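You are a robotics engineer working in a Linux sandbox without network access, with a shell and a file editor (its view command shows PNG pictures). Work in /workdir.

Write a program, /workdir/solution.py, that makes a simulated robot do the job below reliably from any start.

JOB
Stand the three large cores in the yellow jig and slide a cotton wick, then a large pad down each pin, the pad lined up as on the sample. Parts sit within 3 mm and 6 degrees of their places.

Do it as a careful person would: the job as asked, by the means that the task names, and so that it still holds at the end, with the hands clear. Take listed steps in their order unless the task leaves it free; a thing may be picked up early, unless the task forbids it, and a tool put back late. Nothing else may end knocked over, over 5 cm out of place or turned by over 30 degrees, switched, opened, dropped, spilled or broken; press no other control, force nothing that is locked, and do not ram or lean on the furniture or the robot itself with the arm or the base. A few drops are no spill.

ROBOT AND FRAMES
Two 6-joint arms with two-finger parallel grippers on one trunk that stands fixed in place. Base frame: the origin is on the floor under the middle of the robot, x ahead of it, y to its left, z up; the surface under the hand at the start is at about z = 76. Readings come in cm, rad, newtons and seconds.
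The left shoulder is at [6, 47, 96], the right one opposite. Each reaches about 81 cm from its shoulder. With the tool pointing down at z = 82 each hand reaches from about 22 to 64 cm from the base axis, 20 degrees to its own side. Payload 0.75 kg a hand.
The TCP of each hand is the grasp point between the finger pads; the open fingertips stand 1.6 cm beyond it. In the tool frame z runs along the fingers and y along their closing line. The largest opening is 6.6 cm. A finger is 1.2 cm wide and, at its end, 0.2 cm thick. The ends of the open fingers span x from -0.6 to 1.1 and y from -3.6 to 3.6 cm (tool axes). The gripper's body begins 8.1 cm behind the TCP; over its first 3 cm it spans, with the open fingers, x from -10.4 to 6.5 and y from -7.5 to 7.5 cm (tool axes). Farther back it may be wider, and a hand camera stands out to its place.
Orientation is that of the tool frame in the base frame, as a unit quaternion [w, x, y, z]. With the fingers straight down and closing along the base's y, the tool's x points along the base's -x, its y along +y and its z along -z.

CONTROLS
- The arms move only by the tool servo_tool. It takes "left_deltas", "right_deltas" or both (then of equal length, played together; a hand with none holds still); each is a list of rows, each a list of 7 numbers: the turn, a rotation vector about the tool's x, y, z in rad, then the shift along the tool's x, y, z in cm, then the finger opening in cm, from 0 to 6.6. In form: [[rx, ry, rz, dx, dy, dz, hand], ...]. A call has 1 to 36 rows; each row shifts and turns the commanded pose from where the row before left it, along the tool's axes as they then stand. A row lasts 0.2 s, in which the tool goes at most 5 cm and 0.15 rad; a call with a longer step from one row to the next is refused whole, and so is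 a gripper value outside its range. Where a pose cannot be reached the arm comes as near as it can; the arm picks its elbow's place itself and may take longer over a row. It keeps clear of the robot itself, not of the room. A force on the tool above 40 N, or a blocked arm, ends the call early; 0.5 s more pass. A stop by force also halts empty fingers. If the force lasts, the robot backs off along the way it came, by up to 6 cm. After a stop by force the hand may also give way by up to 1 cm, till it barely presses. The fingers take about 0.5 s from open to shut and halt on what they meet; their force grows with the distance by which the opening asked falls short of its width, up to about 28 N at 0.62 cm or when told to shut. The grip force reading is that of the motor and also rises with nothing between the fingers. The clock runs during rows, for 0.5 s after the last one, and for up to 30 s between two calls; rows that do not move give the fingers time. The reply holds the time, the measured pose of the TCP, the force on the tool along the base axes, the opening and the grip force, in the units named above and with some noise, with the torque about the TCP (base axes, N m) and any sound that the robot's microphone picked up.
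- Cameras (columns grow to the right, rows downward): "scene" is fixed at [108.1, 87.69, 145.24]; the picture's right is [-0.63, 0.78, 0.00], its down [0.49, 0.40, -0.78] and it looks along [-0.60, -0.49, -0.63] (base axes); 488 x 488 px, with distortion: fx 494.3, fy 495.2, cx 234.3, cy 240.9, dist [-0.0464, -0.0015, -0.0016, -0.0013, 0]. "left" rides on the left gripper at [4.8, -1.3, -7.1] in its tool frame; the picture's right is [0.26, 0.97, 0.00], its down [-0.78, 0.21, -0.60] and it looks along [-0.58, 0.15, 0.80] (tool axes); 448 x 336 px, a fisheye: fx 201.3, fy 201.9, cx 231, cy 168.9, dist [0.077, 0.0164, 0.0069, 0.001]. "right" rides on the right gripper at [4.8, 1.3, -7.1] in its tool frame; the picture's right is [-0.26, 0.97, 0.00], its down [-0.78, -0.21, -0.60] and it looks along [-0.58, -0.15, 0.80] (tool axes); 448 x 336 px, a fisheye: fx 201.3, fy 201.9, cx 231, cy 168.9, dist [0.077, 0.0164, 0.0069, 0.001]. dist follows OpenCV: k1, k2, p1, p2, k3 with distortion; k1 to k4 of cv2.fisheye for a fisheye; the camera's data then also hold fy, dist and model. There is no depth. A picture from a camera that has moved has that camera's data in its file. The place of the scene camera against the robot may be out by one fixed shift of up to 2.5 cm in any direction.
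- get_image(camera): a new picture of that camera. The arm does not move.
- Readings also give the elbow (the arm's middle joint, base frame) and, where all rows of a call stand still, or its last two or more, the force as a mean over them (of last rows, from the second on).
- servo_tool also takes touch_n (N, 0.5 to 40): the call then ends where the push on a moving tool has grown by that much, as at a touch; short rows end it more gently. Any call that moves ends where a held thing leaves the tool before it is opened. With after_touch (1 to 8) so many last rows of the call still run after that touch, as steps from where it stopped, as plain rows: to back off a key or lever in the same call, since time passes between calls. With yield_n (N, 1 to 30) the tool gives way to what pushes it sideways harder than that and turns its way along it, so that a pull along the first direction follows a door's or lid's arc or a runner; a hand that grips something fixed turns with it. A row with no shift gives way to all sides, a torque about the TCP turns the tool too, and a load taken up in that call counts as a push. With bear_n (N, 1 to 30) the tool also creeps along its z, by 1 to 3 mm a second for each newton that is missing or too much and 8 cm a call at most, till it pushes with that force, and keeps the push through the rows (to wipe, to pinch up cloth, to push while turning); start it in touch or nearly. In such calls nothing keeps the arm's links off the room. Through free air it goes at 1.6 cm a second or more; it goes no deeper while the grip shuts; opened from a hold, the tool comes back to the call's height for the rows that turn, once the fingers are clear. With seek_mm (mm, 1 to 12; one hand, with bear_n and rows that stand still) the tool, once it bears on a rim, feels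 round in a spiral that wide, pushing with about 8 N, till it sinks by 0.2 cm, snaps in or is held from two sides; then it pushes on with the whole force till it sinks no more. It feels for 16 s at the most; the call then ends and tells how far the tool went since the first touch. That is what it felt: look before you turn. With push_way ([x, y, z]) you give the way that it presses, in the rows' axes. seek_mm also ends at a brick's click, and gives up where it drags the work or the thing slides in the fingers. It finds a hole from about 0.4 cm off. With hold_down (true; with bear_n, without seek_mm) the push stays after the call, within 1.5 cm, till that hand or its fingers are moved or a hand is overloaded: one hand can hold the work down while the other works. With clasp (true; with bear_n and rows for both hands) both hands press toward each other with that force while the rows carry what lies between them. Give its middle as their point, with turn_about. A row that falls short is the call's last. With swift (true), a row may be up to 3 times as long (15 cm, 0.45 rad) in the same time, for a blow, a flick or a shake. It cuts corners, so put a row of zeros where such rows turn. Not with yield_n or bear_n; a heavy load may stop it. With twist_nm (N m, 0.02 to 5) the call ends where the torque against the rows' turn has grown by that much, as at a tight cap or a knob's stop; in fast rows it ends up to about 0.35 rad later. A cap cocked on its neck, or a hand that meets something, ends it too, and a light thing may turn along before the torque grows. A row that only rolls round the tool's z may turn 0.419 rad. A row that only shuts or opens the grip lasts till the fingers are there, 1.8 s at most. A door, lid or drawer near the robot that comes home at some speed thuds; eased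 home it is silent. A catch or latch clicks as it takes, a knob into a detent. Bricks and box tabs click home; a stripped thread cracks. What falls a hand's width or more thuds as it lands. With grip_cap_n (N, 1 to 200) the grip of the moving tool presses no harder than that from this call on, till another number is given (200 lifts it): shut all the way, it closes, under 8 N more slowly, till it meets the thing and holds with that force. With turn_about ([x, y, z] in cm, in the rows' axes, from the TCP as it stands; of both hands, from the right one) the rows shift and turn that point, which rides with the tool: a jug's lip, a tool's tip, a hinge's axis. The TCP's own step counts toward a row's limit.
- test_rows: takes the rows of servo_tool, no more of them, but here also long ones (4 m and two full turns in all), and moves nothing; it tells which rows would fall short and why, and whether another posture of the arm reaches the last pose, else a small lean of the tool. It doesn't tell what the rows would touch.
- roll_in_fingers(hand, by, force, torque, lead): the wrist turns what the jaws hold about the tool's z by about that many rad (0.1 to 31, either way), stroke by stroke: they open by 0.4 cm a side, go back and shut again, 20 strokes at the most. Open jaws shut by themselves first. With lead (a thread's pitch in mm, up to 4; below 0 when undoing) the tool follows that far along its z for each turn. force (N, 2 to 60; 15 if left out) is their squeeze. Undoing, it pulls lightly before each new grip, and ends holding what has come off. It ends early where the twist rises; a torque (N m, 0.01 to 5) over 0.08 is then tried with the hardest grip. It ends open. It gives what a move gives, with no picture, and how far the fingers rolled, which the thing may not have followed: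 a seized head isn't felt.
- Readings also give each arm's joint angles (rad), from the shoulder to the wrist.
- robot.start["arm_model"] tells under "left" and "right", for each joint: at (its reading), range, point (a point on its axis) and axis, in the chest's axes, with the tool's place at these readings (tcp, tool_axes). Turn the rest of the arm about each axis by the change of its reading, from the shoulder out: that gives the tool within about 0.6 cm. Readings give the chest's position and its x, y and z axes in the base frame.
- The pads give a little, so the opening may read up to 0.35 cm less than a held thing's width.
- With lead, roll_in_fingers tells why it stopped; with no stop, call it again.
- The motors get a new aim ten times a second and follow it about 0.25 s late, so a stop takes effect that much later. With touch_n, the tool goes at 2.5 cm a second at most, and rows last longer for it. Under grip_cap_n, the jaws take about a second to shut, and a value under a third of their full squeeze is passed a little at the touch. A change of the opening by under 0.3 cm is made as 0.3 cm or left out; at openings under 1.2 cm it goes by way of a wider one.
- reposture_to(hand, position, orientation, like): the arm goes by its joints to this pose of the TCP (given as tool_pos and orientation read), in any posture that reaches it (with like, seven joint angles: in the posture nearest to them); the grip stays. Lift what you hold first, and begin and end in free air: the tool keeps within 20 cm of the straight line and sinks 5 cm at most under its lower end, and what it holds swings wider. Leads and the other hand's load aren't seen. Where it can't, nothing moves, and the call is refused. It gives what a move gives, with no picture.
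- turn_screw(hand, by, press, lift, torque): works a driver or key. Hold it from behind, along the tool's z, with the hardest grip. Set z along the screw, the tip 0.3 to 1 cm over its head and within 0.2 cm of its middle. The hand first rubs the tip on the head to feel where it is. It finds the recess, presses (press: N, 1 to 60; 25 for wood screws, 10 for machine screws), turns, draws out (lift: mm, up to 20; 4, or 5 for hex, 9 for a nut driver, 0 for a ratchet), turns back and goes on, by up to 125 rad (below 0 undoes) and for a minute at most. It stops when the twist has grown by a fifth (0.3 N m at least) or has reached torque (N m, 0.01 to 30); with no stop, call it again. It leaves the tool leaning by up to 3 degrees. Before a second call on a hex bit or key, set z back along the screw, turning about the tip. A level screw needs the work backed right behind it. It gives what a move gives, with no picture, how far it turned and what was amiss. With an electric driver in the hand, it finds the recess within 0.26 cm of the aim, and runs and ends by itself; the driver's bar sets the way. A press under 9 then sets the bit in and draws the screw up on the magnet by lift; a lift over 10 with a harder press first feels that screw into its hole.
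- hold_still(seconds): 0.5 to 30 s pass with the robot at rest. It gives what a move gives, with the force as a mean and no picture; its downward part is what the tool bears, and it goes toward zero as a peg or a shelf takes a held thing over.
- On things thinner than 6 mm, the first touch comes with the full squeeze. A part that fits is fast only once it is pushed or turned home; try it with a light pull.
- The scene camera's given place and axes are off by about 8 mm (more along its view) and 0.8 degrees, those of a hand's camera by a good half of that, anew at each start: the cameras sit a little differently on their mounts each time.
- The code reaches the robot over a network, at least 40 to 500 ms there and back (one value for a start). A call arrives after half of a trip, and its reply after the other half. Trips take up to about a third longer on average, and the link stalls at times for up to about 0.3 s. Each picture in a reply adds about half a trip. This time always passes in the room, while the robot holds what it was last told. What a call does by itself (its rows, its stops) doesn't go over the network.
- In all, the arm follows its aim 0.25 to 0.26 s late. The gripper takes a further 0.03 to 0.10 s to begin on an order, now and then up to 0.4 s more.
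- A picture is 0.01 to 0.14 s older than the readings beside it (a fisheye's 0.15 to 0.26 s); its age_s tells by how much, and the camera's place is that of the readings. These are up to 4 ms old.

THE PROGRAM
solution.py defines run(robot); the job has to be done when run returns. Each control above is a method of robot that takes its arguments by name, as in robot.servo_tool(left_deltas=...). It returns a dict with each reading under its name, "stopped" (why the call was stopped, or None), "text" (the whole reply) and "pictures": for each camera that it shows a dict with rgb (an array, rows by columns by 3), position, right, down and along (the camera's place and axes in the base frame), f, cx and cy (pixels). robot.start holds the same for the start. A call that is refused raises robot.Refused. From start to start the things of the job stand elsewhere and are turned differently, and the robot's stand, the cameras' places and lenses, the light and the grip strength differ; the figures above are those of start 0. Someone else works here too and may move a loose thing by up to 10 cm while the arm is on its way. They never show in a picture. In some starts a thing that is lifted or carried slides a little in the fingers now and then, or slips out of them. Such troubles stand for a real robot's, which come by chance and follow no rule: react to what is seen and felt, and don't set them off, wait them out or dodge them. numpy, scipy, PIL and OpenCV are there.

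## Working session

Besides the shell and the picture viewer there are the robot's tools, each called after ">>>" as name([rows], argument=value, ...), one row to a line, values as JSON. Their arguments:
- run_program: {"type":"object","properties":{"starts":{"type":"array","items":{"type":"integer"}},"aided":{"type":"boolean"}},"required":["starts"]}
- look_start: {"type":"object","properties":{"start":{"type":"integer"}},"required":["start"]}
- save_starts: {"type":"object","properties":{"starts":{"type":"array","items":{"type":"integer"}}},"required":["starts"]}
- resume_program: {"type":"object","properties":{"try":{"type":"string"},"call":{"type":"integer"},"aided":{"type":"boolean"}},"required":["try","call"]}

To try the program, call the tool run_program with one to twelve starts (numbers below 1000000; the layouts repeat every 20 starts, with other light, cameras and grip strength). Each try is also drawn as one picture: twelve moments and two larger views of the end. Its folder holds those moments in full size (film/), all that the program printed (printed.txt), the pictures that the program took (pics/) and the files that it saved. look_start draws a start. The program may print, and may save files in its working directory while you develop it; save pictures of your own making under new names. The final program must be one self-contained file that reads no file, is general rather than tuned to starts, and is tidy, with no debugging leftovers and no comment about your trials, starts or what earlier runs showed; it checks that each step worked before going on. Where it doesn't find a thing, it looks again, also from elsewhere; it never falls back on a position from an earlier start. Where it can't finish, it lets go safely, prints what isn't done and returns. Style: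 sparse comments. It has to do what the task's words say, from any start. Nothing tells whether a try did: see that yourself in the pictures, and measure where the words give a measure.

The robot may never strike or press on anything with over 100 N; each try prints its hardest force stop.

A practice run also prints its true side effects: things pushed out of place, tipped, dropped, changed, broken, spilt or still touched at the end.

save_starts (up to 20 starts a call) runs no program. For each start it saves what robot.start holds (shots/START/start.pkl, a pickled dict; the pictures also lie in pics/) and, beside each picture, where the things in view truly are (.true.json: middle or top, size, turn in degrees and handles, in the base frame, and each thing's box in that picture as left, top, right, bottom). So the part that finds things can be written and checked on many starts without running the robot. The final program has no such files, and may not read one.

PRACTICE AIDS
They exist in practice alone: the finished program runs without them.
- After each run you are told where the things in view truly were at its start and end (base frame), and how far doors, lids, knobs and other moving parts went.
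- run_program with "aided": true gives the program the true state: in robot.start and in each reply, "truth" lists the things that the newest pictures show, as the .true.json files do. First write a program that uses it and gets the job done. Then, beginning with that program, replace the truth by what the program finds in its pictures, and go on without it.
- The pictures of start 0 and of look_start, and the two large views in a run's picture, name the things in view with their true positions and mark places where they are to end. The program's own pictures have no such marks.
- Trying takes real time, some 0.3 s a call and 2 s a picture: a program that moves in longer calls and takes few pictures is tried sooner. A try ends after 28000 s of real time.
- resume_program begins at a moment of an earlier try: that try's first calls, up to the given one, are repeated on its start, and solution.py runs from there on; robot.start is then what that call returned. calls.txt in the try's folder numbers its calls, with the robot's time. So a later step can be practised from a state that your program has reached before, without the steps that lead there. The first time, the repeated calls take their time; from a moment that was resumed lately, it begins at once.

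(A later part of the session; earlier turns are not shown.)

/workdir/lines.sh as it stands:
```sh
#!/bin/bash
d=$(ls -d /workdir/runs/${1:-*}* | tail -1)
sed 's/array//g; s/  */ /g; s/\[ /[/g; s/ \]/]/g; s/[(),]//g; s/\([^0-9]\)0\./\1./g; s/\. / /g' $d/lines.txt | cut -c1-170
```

```bash
cd /workdir; export OMP_NUM_THREADS=1; ./lines.sh 020_start14 | grep -E "MOVE|TROUBLE|DROPPED|STOP| grip |misfit|INSPECT|still|^[0-9]+ (core|pad|wick) \[" | cut -c1-125 | tail -n +8
```

```text
228 misfit [.05 -.05 .69 .65]
228 MOVE core left [-13.5 19.8] 4.4 80t [-16 6.] 
248 grip 4.35 22.4 [-2.2 1.9 .2]
272 MOVE core right [-16 5.9] 4.4 55d -6.6 
299 grip 4.35 22.7 [.2 .4 .7]
333 misfit [.06 .01 2.16 7.48]
333 MOVE core right [ -6.5] 2.45 30t -6.6 ADJUST
352 grip 2.4 22.1 [2 1.2 .4]
367 misfit [.11 .18 2.91 .57]
367 MOVE wick left [-10.5 -8.1] .8 25d .0 
394 grip .77 5.9 [2.6 -6 -.2]
409 DROPPED wick
409 TROUBLE the wick has left the fingers
435 wick [.74 [8.8 -10.9] [-19.29 6.36 1.41] 0 89 -89]
435 MOVE wick left [-10.5 -4.5] .8 25d .0 
478 STOP stopped in row 2 left hand: the force on the tool passed its limit at 40 N the readings are from after the stop; the
478 grip .72 9.9 [-2.1 1.9 1.5]
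522 misfit [.11 .18 .48 .19]
522 MOVE wick left [-10.5 -.9] .8 25d 6.6 
544 grip .67 22.2 [.8 -2.9 -.4]
580 misfit [.22 .13 .88 .01]
580 MOVE wick right [8.8 -10.9] .8 135d -6.6 
614 TROUBLE a wick is not where it was
631 wick []
694 wick []
813 wick [.79 [-6.5 4.9] [6.49 1.74 6.74] 0 89 22]
813 MOVE wick left [-6.5 4.9] .8 118t -6.6 
868 grip .69 27.2 [-2.5 3.3 1.3]
914 misfit [.09 -.09 .49 .12]
914 MOVE pad right [-1.3 -19.7] 4.4 125d -6.6 
941 STOP stopped in row 3 right hand: the held thing left the tool; the commanded pose is now the measured one
941 grip 3.3 3.3 [4.3 5.8 .9]
980 misfit [.1 .01 .96 12.72]
980 MOVE pad right [ -6.7] 2.5 30t -6.6 ADJUST
1007 STOP stopped in row 3 right hand: the held thing left the tool; the commanded pose is now the measured one
1007 grip 2.11 30.4 [-7.4 -5 .4]
1021 misfit [.04 -.13 1.68 .39]
1021 MOVE pad right [-9.8 -22.5] 4.4 50t .0 
1048 STOP stopped in row 3 right hand: the held thing left the tool; the commanded pose is now the measured one
1048 grip 3.26 3.2 [3.2 .1 -.2]
1051 TROUBLE the pad cannot be fitted as it is held
1062 TROUBLE the right arm cannot go straight to its aim
1071 TROUBLE the right arm cannot go straight to its aim
1080 TROUBLE the right arm cannot go straight to its aim
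1090 TROUBLE the right arm cannot go straight to its aim
1100 TROUBLE the right arm cannot go straight to its aim
1118 MOVE pad right [-16 -26.7] 4.4 50t .0 
1136 STOP stopped in row 3 right hand: the held thing left the tool; the commanded pose is now the measured one
1136 grip 3.3 3.7 [.1 -.1 2.2]
1179 misfit [.04 .01 .12 7.42]
1179 MOVE pad left [- -.] 2.5 20d .0 ADJUST
1207 STOP stopped in row 3 left hand: the held thing left the tool; the commanded pose is now the measured one
1207 grip 2.11 30.7 [4.1 -3 .1]
1227 misfit [.1 .24 1.33 .38]
1227 MOVE pad right [-15.6 -15.4] 4.4 75d [-16 -12.] 
1255 grip 3.3 4.2 [-3.2 -5.1 .3]
1257 STOP stopped in row 1 right hand: the held thing left the tool; the commanded pose is now the measured one
1276 MOVE pad left [-15.9 -11.9] 4.4 65t 6.6 
1300 grip 3.52 5.0 [1 -3.3 .2]
1301 STOP stopped in row 1 left hand: the held thing left the tool; the commanded pose is now the measured one
1306 TROUBLE the pad cannot be fitted as it is held
1310 TROUBLE there is no free way for the left arm
1315 TROUBLE there is no free way for the left arm
1320 TROUBLE there is no free way for the left arm
1325 TROUBLE there is no free way for the left arm
1330 TROUBLE there is no free way for the left arm
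1334 TROUBLE there is no free way for the left arm
1339 TROUBLE there is no free way for the left arm
1344 TROUBLE there is no free way for the left arm
```

```bash
cd /workdir; for r in 11 12 19; do ./lines.sh 020_start$r | grep -E "MOVE (wick|pad)|TROUBLE|DROPPED|misfit|INSPECT|still|^[0-9]+ wick \[" | awk '$1>300' | cut -c1-80 | tr '\n' '|'; echo; echo; done
```

```text
322 misfit [.09  .21 .31]|322 MOVE wick left [-10.5 -4.5] .8 25d .0 |361 DROPPED wick|361 TROUBLE the wick has left the fingers|376 wick [.98 [-7.4 7.7] [-.06 .12 -.13] 90 90 0]|376 MOVE wick left [-10.5 -.9] .8 25d .0 |426 misfit [.04 -.01 .32 .03]|426 MOVE wick right [-10.5 -8.1] .8 25d -6.6 |476 misfit [.05 -.03 .4 .22]|476 MOVE wick left [-7.4 7.7] .8 110t 6.6 |530 misfit [.1 -.08 .12 .37]|530 MOVE pad right [-5.9 -14.3] 4.4 50d -6.6 |590 misfit [.07 -.08 1.01 7.83]|590 MOVE pad right [-.1 -6.6] 2.5 40d -6.6 ADJUST|620 misfit [.23 -.01 1.44 1.53]|620 MOVE pad left [-16.1 -5.] 4.4 115d 6.6 |686 misfit [.12 .04 1.23 5.17]|686 MOVE pad left [-.1 6.6] 2.5 10d 6.6 ADJUST|710 misfit [.11 .01 1.13 .73]|710 MOVE pad right [-5.2 -20.8] 4.4 90d [-16 -15.] |750 MOVE pad left [-16.2 -15.] 4.4 60d .0 |816 misfit [.18 .07 1.44 4.28]|816 MOVE pad left [- -.2] 2.5 30t .0 ADJUST|840 misfit [.07 -.09 2.7 5.47]|840 TROUBLE a pad does not sit right yet|840 MOVE pad left [.1 .] 2.5 30d .0 ADJUST|870 misfit [.2 .12 .83 .54]|873 INSPECT [.15 .14 .27 3.55]|876 INSPECT [.02 .09 .88 .6]|880 INSPECT [.14 .02 1.02 2.87]|

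382 misfit [.08 -.04 .25 1.67]|382 MOVE wick left [-10.5 -4.5] .8 25d .0 |420 DROPPED wick|420 TROUBLE the wick has left the fingers|444 wick [.86 [-6.6 -11.8] [-.01 -.07 .02] 90 90 0]|444 MOVE wick left [-10.5 -.9] .8 25d .0 |499 misfit [.11 -.01 .79 .15]|499 MOVE wick right [-10.5 -8.1] .8 25d -6.6 |562 misfit [.06 .07 .43 .31]|562 MOVE wick right [-6.6 -11.8] .8 118t 6.6 |610 misfit [.07 -.11 .38 .34]|610 MOVE pad right [-5.2 -22.2] 4.4 40t -6.6 |669 misfit [.15  1.73 1.74]|669 MOVE pad right [6.9 -20.2] 4.4 125d .0 |728 misfit [.03 .06 .08 8.23]|728 MOVE pad right [- .] 2.5 20d .0 ADJUST|757 misfit [.15 .06 1.38 4.2]|757 TROUBLE a pad does not sit right yet|757 MOVE pad right [.1 -.1] 2.5 20d .0 ADJUST|781 misfit [.09 .08 1.62 .48]|781 MOVE pad right [-15.8 -17.4] 4.4 50t 6.6 |858 TROUBLE a pad is not where it was put|918 MOVE pad left [4.5 10.1] 3.4 90t [-7 9.] |958 MOVE pad left [-7 8.8] 4.4 125d 6.6 |1007 misfit [.13 -.03 1.35 4.97]|1007 MOVE pad left [-.1 6.6] 2.5 10d 6.6 ADJUST|1035 misfit [.25 .05 1.35 .12]|1040 INSPECT [.21 .06 .21 4.01]|1040 TROUBLE a pad has shifted on its pin|1040 MOVE pad right [.1 -6.4] 2.5 0d -6.6 ADJUST|1073 misfit [.12 .04 .52 1.02]|1076 INSPECT [.07  .69 .3]|1079 INSPECT [.08 .11 1.57 .44]|1084 INSPECT [.15 .11 1.53 2.35]|

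317 DROPPED wick|317 TROUBLE the wick has left the fingers|333 wick [.88 [-8.4 9.5] [-.06 -.01 -.02] 90 90 0]|333 MOVE wick left [-10.5 -.9] .8 32d .0 |386 misfit [.06 -.02 .3 .39]|386 MOVE wick right [-10.5 -8.1] .8 32d -6.6 |452 misfit [.08 -.38 .28 .06]|452 MOVE wick left [-8.4 9.5] .8 110t 6.6 |517 misfit [.04 -.07 .13 .08]|517 MOVE pad left [-6.7 .4] 4.4 125t 6.6 |580 misfit [.13 .11 .93 7.34]|580 MOVE pad left [-.1 6.5] 2.5 20t 6.6 ADJUST|606 misfit [.11 -.09 .51 .5]|606 MOVE pad right [-6.3 -20.6] 4.4 50t -6.6 |661 misfit [.11 -.05 .49 8.75]|661 MOVE pad right [ -6.5] 2.5 50t -6.6 ADJUST|693 misfit [.07 .08 .91 .41]|693 MOVE pad right [-15.8 -21.1] 4.4 80d [-16 -12.] |732 MOVE pad left [-15.8 -11.9] 4.4 120d .0 |807 misfit [.16 -.03 1.54 1.52]|811 INSPECT [.14 .04 1.34 1.94]|814 INSPECT [.16 .02 1.29 1.02]|817 INSPECT [.16 .02 1.15 2.08]|
```

```bash
cd /workdir; ls; wc -l src/*; cat build.sh; cat src/a_geom.py
```

```text
G.pkl
__pycache__
arm1.py
arm2.py
arm3.py
b_old.py
ba.pkl
ba.py
ba2.pkl
ba2.py
build.sh
cam0.py
dbg.py
dev.py
dims.py
e1.py
ed.py
ends.py
exp1.py
exp2.py
exp3.py
exp4.py
exp5.py
exp6.py
exp7.py
exp8.py
fing.py
fit0.py
fkfit.py
layouts.pkl
lib0.py
lines.sh
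mont.py
o.png
o1.txt
o2.txt
pics
pics.py
res.py
resume.sh
runs
shots
solution.py
src
start0
t.py
t1.py
t10.py
t2.py
t3.py
t4.py
t5.py
t6.py
t7.py
t8.py
t9.py
tfit.py
tfit_new.pkl
tfit_old.pkl
tplan.py
v
vs.pkl
  164 src/a_geom.py
  317 src/b_vision.py
  256 src/c_hand.py
  170 src/d_plan.py
  248 src/e_bench.py
  524 src/f_job.py
 1679 total
#!/bin/bash
# build.sh [final | extra.py]
cd /workdir
if [ "$1" = final ]; then cat src/[a-y]_*.py | grep -v '  #D$' > solution.py; else cat src/[a-y]_*.py $1 dbg.py > solution.py; fi
python3 -m py_compile solution.py && wc -l solution.py
"""Stands the three large cores in the yellow jig, then slides a wick and a pad down each pin.

Poses are 4x4 matrices in cm, in the jig's frame: its origin is on the table under the middle
of the jig, its y runs along the row of pockets. Each arm is calibrated against the jig with its
own camera, and every part is located by fitting its outline to the pictures.
"""
import collections
import contextlib
import copy
import functools
import itertools

import cv2
import numpy as np
from numpy.linalg import inv, norm
from scipy.spatial.transform import Rotation

X, Y, Z = np.eye(3)
DEG = np.pi / 180
def log(*a): pass  #D


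class Trouble(Exception):
    """A step did not work."""


# ---------------------------------------------------------------- poses

def rot(v):
    v = np.asarray(v, float)
    a = norm(v, axis=-1)[..., None, None] / np.pi
    k = np.cross(np.eye(3), v[..., None, :])
    return np.eye(3) + np.sinc(a) * k + 0.5 * np.sinc(a / 2) ** 2 * k @ k


def pose(p=(0, 0, 0), R=np.eye(3)):
    p, R = np.asarray(p, float), np.asarray(R, float)
    T = np.zeros(np.broadcast_shapes(p.shape[:-1], R.shape[:-2]) + (4, 4))
    T[..., :3, :3], T[..., :3, 3], T[..., 3, 3] = R, p, 1
    return T


def turn(axis, angle):
    return pose(R=rot(np.multiply.outer(angle, axis)))


def step(x):
    """The pose for a shift and a rotation vector."""
    x = np.asarray(x, float)
    return pose(x[..., :3], rot(x[..., 3:]))


def unstep(T):
    w = Rotation.from_matrix(T[..., :3, :3].reshape(-1, 3, 3)).as_rotvec()
    return np.concatenate([T[..., :3, 3], w.reshape(T.shape[:-2] + (3,))], -1)


def apply(T, points):
    return np.asarray(points) @ T[..., :3, :3].swapaxes(-1, -2) + T[..., None, :3, 3]


def between(A, B, t):
    return A @ step(np.multiply.outer(t, unstep(inv(A) @ B)))


def unit(v):
    return v / (norm(v, axis=-1, keepdims=True) + 1e-12)


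def grid(*axes):
    return np.stack(np.meshgrid(*axes, indexing="ij"), -1).reshape(-1, len(axes)).astype(float)


def spread(*sigmas):
    return np.diag(np.square(np.hstack(sigmas)))


def linearise(f, x):
    r = f(x + 1e-5 * np.eye(len(x) + 1, len(x), -1))
    return r[0], (r[1:] - r[0]).T / 1e-5


def free_in(frame, T, *sigmas):
    """The covariance, in its own frame, of a pose that may shift and turn so much in another."""
    A = inv(T) @ frame
    J = linearise(lambda d: unstep(A @ step(d) @ inv(A)), np.zeros(6))[1]
    return J @ spread(*sigmas) @ J.T


# ---------------------------------------------------------------- arm geometry

UPPER, FORE, TOOL, BEND = 30.594, 30.0, 20.0, 0.1974
Q_LOW = np.array([-3.0, -1.75, 0.42, -2.4, 0.22, -3.0])
Q_HIGH = np.array([3.0, 1.17, 2.9, 2.4, 2.1, 3.0])


def forward(side, q):
    """The tool's pose in the base frame; side is 1 for the right arm and -1 for the left."""
    q = np.moveaxis(q, -1, 0)
    return (pose((6, -47 * side, 96)) @ turn(Z, side * q[0]) @ turn(Y, q[1] + BEND)
            @ pose(UPPER * Z) @ turn(Y, q[2] - BEND) @ pose(FORE * Z) @ turn(Z, side * q[3])
            @ turn(Y, q[4]) @ turn(Z, side * q[5]) @ pose(TOOL * Z))


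def backward(side, T):
    x, y, z = np.moveaxis(T[..., :3, 3] - TOOL * T[..., :3, 2] - (6, -47 * side, 96), -1, 0)
    heading, out = np.arctan2(y, x), np.hypot(x, y)
    elbow = np.arccos(np.clip((out**2 + z**2 - UPPER**2 - FORE**2) / (2 * UPPER * FORE), -1, 1))
    lean = np.arctan2(out, z) - np.arctan2(FORE * np.sin(elbow), UPPER + FORE * np.cos(elbow))
    M = turn(Y, -lean - elbow) @ turn(Z, -heading) @ T
    return np.stack([side * heading, lean - BEND, elbow + BEND,
                     side * np.arctan2(M[..., 1, 2], M[..., 0, 2]),
                     np.arccos(np.clip(M[..., 2, 2], -1, 1)),
                     side * np.arctan2(M[..., 2, 1], -M[..., 2, 0])], -1)


def leeway(q):
    """How far, in rad, a posture is from the nearest joint limit or stretched pose."""
    return np.minimum(q - Q_LOW, Q_HIGH - q).min(-1)


def gripper_spheres(side, opening):
    """Rows of x, y, z, radius that cover a hand, in its tool frame."""
    rows = []
    for depth, s, across in grid([0, 0.6, 1.3, 2.1, 3, 4, 5.2, 6.5, 8], (-1, 1), (0, 0.5, 1)):
        x = (1 - across) * max(-0.2 - 0.36 * depth, -2.6) + across * (0.85 + 0.2 * depth)
        for y in (0.1 + 0.1 * depth, 0.25 + 0.43 * depth):
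            rows.append([x, s * (opening / 2 + y), 1.55 - depth, 0.1 + 0.04 * depth])
    return np.vstack([rows,
                      grid((-2.3, 0, 2.3), np.linspace(-7.2, 7.2, 9), (-8.4, -11), [0.8]),
                      grid(np.linspace(-10.1, -4, 5), (-1.9, 0, 1.9), (-8.4, -10.4, -12.5), [0.8]),
                      grid((4.2, 6.1), (1.3 * side - 0.9, 1.3 * side + 0.9), (-7.2, -9), [0.8]),
                      grid([0], [0], (-13, -16.5, -20), [4.6])])


def box(centre, half, T=np.eye(4)):
    return inv(T @ pose(centre)), np.array(half, float)


def distance(points, boxes):
    nearest = np.full(len(points), np.inf)
    for into, half in boxes:
        x, y, z = np.moveaxis(np.abs(apply(into, points)) - half, -1, 0)
        outside = np.sqrt(np.maximum(x, 0) ** 2 + np.maximum(y, 0) ** 2 + np.maximum(z, 0) ** 2)
        nearest = np.minimum(nearest, outside + np.minimum(np.maximum(np.maximum(x, y), z), 0))
    return nearest


def gaps(T, spheres, boxes):
    """The gap between the boxes and each sphere, for each pose in T that carries the spheres."""
    points = apply(T, spheres[:, :3])
    return distance(points.reshape(-1, 3), boxes).reshape(points.shape[:-1]) - spheres[:, 3]


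def blocked(points, eye, boxes):
    """Which points have a box between them and the eye."""
    hit = np.zeros(len(points), bool)
    for into, half in boxes:
        start = apply(into, points)
        ends = (np.array([-half, half])[:, None] - start) / (apply(into, [eye]) - start + 1e-9)
        enter, leave = ends.min(0).max(1), ends.max(0).min(1)
        hit |= (np.maximum(enter, 0) < np.minimum(leave, 1))
    return hit
```

```bash
cd /workdir; cat src/c_hand.py
```

```text
# ---------------------------------------------------------------- hands

WIDE = 6.6
FIRM = 0.7  # The least grip force, in N, that shows something between resting fingers.
SHOULDER = np.eye(6)[1]
MOUNTS = {-1: step((4.8, -1.27, -7.1, -0.5435, -0.419, 1.2635)),
          1: step((4.8, 1.27, -7.1, -0.448, -0.583, 1.76))}
# Joint offsets, then where the base stands, then how the fingers sit on the wrist.
ARM_PRIOR = spread([0.035] * 6, [3] * 3, 0.012, 0.012, 0.07, [0.1] * 3, [0.006] * 3)
VIEW_NOISE = spread([0.04] * 3, [0.0018] * 3)
FIXTURES = [box((0, 0, -50.15), (200, 200, 50)), box((0, 0, 1.5), (1.9, 9.8, 1.5)),
            box((0, 0, 0), (2.2, 11.4, 0.6)), box(SAMPLE, (1.7, 2.4, 10.2)), box(SAMPLE, (1.7, 4.4, 0.6)),
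            box(RACK, (1.3, 6.4, 0.5)), *(box(peg, (0.2, 0.2, 1.6)) for peg in PEGS)]
CLUTTER = [box((18, 25.5, 0), (11.5, 10, 2.2)), box((25, 60, 0), (20, 21, 5)),
           box((36, 0, 0), (18, 40, 9))]


class Drive:
    """Learns how far the aim has to lead each joint: its sag, its friction, and the aim's own error."""

    PIVOT = pose((35, 0, 95))
    JITTER = spread([0.05] * 3, [0.002] * 3)

    def __init__(self, side, q):
        self.side, self.aim = side, forward(side, q)
        self.band = np.array([0, -14, -4, 0, -2, 0, 1.6, 13, 6, 3, 3, 3.6]) / 1000
        self.covariance = spread([0.25] * 3, [0.005] * 3, np.array([0.5, 4, 2, 2, 2, 1, 0.5, 3, 2, 1, 1, 1]) / 1000)

    def lose_aim(self, q):
        self.aim = forward(self.side, q + 0.5 * self.terms(q, 0) @ self.band)
        self.covariance[:6], self.covariance[:, :6] = 0, 0
        self.covariance[:6, :6] = spread([0.4] * 3, [0.008] * 3)

    def terms(self, q, way):
        reach = UPPER * np.sin(q[1] + BEND) + FORE * np.sin(q[1] + q[2]) + 6 * np.sin(q[1] + q[2] + q[4])
        load = np.diag([1, np.clip(reach / 38 - 0.38, 0.4, 1.3), 1, 1, 1, 1])
        return np.hstack([load, load * way])

    def aim_for(self, q, way):
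        return forward(self.side, q + self.terms(q, way) @ self.band)

    def learn(self, wanted, got, way, distance):
        def shifted(x):
            return self.PIVOT @ step(x) @ inv(self.PIVOT) @ self.aim

        J = linearise(lambda x: backward(self.side, shifted(x)), np.zeros(6))[1]
        own = linearise(lambda x: backward(self.side, self.aim @ step(x)), np.zeros(6))[1]
        moved = way != 0
        H = np.hstack([-J, self.terms(wanted, way)])[moved]
        noise = (own @ self.JITTER @ own.T + spread([0.0012] * 6))[moved][:, moved]
        P = self.covariance + (0.02 + min(distance, 1)) * spread(
            [0.02] * 3, [0.0005] * 3, np.array([0.4, 3, 2, 2, 2, 1, 0.2, 1.5, 1, 0.5, 0.5, 0.5]) / 1000)
        gain = P @ H.T @ inv(H @ P @ H.T + noise)
        change = gain @ np.clip(wanted - got, -0.03, 0.03)[moved]
        self.aim, self.band, self.covariance = shifted(change[:6]), self.band + change[6:], P - gain @ H @ P


class Hand:
    """One arm with its gripper and camera: calibration, and moves that allow for joint friction."""

    def __init__(self, robot, name):
        self.robot, self.name, self.side = robot, name, 1 if name == "right" else -1
        self.mount, self.base = MOUNTS[self.side], pose((-48, 0, -76))
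        self.x, self.covariance, self.sightings = np.zeros(18), ARM_PRIOR, []
        self.opening = WIDE
        self.read(robot.start)
        self.drive = Drive(self.side, self.q)

    def read(self, reply):
        """Takes in a reply; the tool's position refines the coarse joint readings."""
        name = self.name
        coarse = np.delete(np.array(reply[name + "_joint angles"], float), 2)
        miss, J = linearise(lambda q: forward(self.side, q)[:, :3, 3] - reply[name + "_tool_pos"], coarse)
        self.q = coarse - J.T @ np.linalg.solve(J @ J.T + 100 * np.eye(3), miss)
        self.width, self.pinch = reply[name + "_gripper_width"], reply[name + "_finger_force"]
        self.force = np.array(reply[name + "_force"], float)  #D

    def tool_at(self, q, x=None):
        x = self.x if x is None else x
        return step(x[..., 6:12]) @ self.base @ forward(self.side, q + x[..., :6]) @ step(x[..., 12:])

    @property
    def tool(self):
        return self.tool_at(self.q)

    def joints(self, T):
        x = self.x
        return backward(self.side, inv(step(x[6:12]) @ self.base) @ T @ inv(step(x[12:]))) - x[:6]

    def platform(self):
        return box((0, 0, 80), (18, 60, 12), step(self.x[6:12]) @ self.base)

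    def send(self, aims, **limits):
        """Runs the aim through these poses, a row each; tells why if the robot stopped early."""
        rows, drive = [], self.drive
        for aim in aims:
            d = unstep(inv(drive.aim) @ aim)
            parts = int(max(norm(d[:3]) / 4.8, norm(d[3:]) / 0.145)) + 1
            path = between(drive.aim, aim, np.linspace(0, 1, parts + 1))
            rows += [[*np.roll(row, 3).round(7).tolist(), self.opening]
                     for row in unstep(inv(path[:-1]) @ path[1:])]
            drive.aim = aim
        for first in range(0, len(rows), 36):
            try:
                reply = self.robot.servo_tool(**{self.name + "_deltas": rows[first:first + 36]}, **limits)
                self.read(reply)
            except self.robot.Refused as refusal:
                reply = {"stopped": f"refused: {refusal}"}
            if reply["stopped"]:
                drive.lose_aim(self.q)
                return reply["stopped"]
        return None

    def follow(self, path, learn=True, resumes=3):
        """Leads the joints through a list of postures, then slackens them so that they stay."""
        aims, way, before, start = [], np.zeros(6), self.q, self.q
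        for q in path:
            moves = np.abs(q - before) > (3e-4, 3e-4, 5e-4, 1e-3, 1e-3, 2e-3)
            way, before = np.where(moves, np.sign(q - before), way), np.where(moves, q, before)
            aims.append(self.drive.aim_for(q, way))
        stopped = self.send(aims + [aims[-1]] * 2 + [self.drive.aim_for(path[-1], 0)])
        if stopped and "left the tool" in stopped and resumes:
            # Foam that yields in the fingers can be reported as lost while it is still there.
            self.grip(self.opening)
            if self.width > 0.2:
                return self.follow(path[norm(path - self.q, axis=1).argmin():], learn, resumes - 1)
        if stopped:
            raise Trouble(f"the {self.name} arm {stopped}")
        if learn:
            self.drive.learn(path[-1], self.q, way, np.abs(path[-1] - start).max())

    def sweep(self, *postures):
        """Goes through postures in joint space, easing in and out."""
        knots = np.array([self.q, *postures])
        dense = np.vstack([np.linspace(a, b, 20, endpoint=False) for a, b in zip(knots, knots[1:])]
                          + [knots[-1]])
        T = forward(self.side, dense)
        d = unstep(inv(T[:-1]) @ T[1:])
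        time = np.r_[0, np.cumsum(np.max([norm(d[:, :3], axis=1) / 3.6, norm(d[:, 3:], axis=1) / 0.12,
                                          np.abs(np.diff(dense, axis=0)).max(1) / 0.13], 0) + 1e-6)]
        count = int(time[-1]) + 4
        speed = np.minimum(1, np.minimum(np.arange(count) + 1, count - np.arange(count) - 0.5) / 3)
        at = np.cumsum(speed) / speed.sum() * time[-1]
        self.follow(np.column_stack([np.interp(at, time, joint) for joint in dense.T]))

    def straight(self, T, pace=0.6):
        """The postures on a straight way to a pose, about so many cm apart, or None."""
        d = unstep(inv(self.tool) @ T)
        count = int(max(norm(d[:3]) / pace, norm(d[3:]) / 0.06)) + 1
        path = self.joints(between(self.tool, T, np.arange(1, count + 1) / count))
        if leeway(path).min() > -0.1 and np.abs(np.diff(np.vstack([self.q, path]), axis=0)).max() < 0.4:
            return path
        return None

    def glide(self, T, pace=0.6, learn=True):
        path = self.straight(T, pace)
        if path is None:
            raise Trouble(f"the {self.name} arm cannot go straight to its aim")
        self.follow(path, learn)

    def towards(self, T, pace=0.7, learn=True):
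        """Goes as far towards a pose as the arm can follow."""
        for share in (1, 0.75, 0.5, 0.25):
            path = self.straight(between(self.tool, T, share), pace)
            if path is not None:
                return self.follow(path, learn)

    def withdraw(self, shift):
        self.towards(pose(shift) @ self.tool)

    def sinking(self):
        """The shoulder's turn, and the tool's shift, for each cm that the shoulder alone lowers it."""
        shift = linearise(lambda q: self.tool_at(q)[:, :3, 3], self.q)[1][:, 1]
        return SHOULDER / -shift[2], shift / -shift[2]

    def dip(self, T, lead):
        """Goes a short way down, for the first cm by the shoulder alone, which strays least."""
        start = self.q + np.outer(np.arange(1, 4) / 3 * lead, self.sinking()[0])
        rest = self.joints(between(self.tool_at(start[-1]), T, np.arange(1, 4) / 3))
        self.follow(np.vstack([start, start[-1:], rest]), learn=False)

    def settle(self, T, within=0.1, point=np.eye(4), tries=6):
        """Brings a point of the tool to where T puts it, with as few joints as will do."""
        goal, weight = T @ point, np.array([1, 1, 0.4, 3, 3, 3])

        def misses(q):
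            here = self.tool_at(q) @ point
            return weight * np.hstack([here[:, :3, 3] - goal[:3, 3], unstep(inv(goal) @ here)[:, 3:]])

        for _ in range(tries):
            r, J = linearise(misses, self.q)
            log('  settle', r.round(2))  #D
            if not within < norm(r) < 2:
                return norm(r) <= within
            options = []
            for used in itertools.product((0, 1), repeat=6):
                A = J * used
                d = -np.linalg.solve(A.T @ A + 4 * np.eye(6), A.T @ r)
                options.append((norm(r + A @ d) ** 2 + 4 * d @ d + 0.0007 * sum(used), list(d)))
            d = np.array(min(options)[1])
            count = int(np.abs(d).max() / 0.012) + 1
            self.follow(self.q + d * np.arange(1, count + 1)[:, None] / count)
        return norm(misses(self.q[None])) < within

    def grip(self, opening, **limits):
        self.opening = opening
        self.send([self.drive.aim] * 3, **limits)

    def is_holding(self):
        return self.width > 0.2 and self.pinch > FIRM

    def picture(self):
        picture = self.robot.get_image(camera=self.name)["pictures"][self.name]
        view = View(picture, self.tool @ self.mount)
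        view.q, view.width, view.whole = self.q, self.width, view.free
        self.mask_fingers(view)
        return view

    def mask_fingers(self, view):
        view.T, view.free = self.tool_at(view.q) @ self.mount, view.whole
        for s in (-1, 1):
            view.hide(apply(self.tool_at(view.q), finger_hull(s, view.width)))

    def find_fingers(self, views):
        """Works out how the camera sits from where it sees the fingers at several openings."""
        pairs = [(view.at(MOUNTS[self.side]), finger_outline(view.width)) for view in views]
        for (view, _), original in zip(pairs, views):
            view.free = original.whole
        fit = search(pairs, np.eye(4), spread([0.4] * 3, [0.008] * 3))
        self.mount = inv(fit.T) @ MOUNTS[self.side]
        return fit

    def calibrate(self, view):
        """Improves the arm's model from where the jig and the rack show in a picture, if they do."""
        view.T = self.tool_at(view.q) @ self.mount
        J = linearise(lambda x: unstep(view.T @ inv(self.tool_at(view.q, x) @ self.mount)), self.x)[1]
        fit = search([(view, station_outline)], np.eye(4), J @ self.covariance @ J.T + VIEW_NOISE)
        if fit.count < 50 or fit.support < 0.65:
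            return False
        rows = np.linalg.qr(fit.rows, mode="r")[:6]
        rows = inv(np.linalg.cholesky(0.5 * np.eye(6) + rows[:, :6] @ VIEW_NOISE @ rows[:, :6].T)) @ rows
        self.sightings.append((view.q, inv(fit.T) @ view.T, rows))
        q, seen, rows = (np.array(column) for column in zip(*self.sightings))

        def misses(x):
            d = unstep(seen @ inv(self.tool_at(q, x[:, None]) @ self.mount))
            return (np.einsum("nij,knj->kni", rows[..., :6], d) + rows[..., 6]).reshape(len(x), -1)

        for _ in range(4):
            r, J = linearise(misses, self.x)
            w = np.repeat(1 / (1 + (r.reshape(-1, 6) ** 2).sum(1) / 40), 6)
            self.covariance = inv(J.T @ (J * w[:, None]) + inv(ARM_PRIOR))
            self.x = self.x - self.covariance @ (J.T @ (w * r) + inv(ARM_PRIOR) @ self.x)
        return True
```

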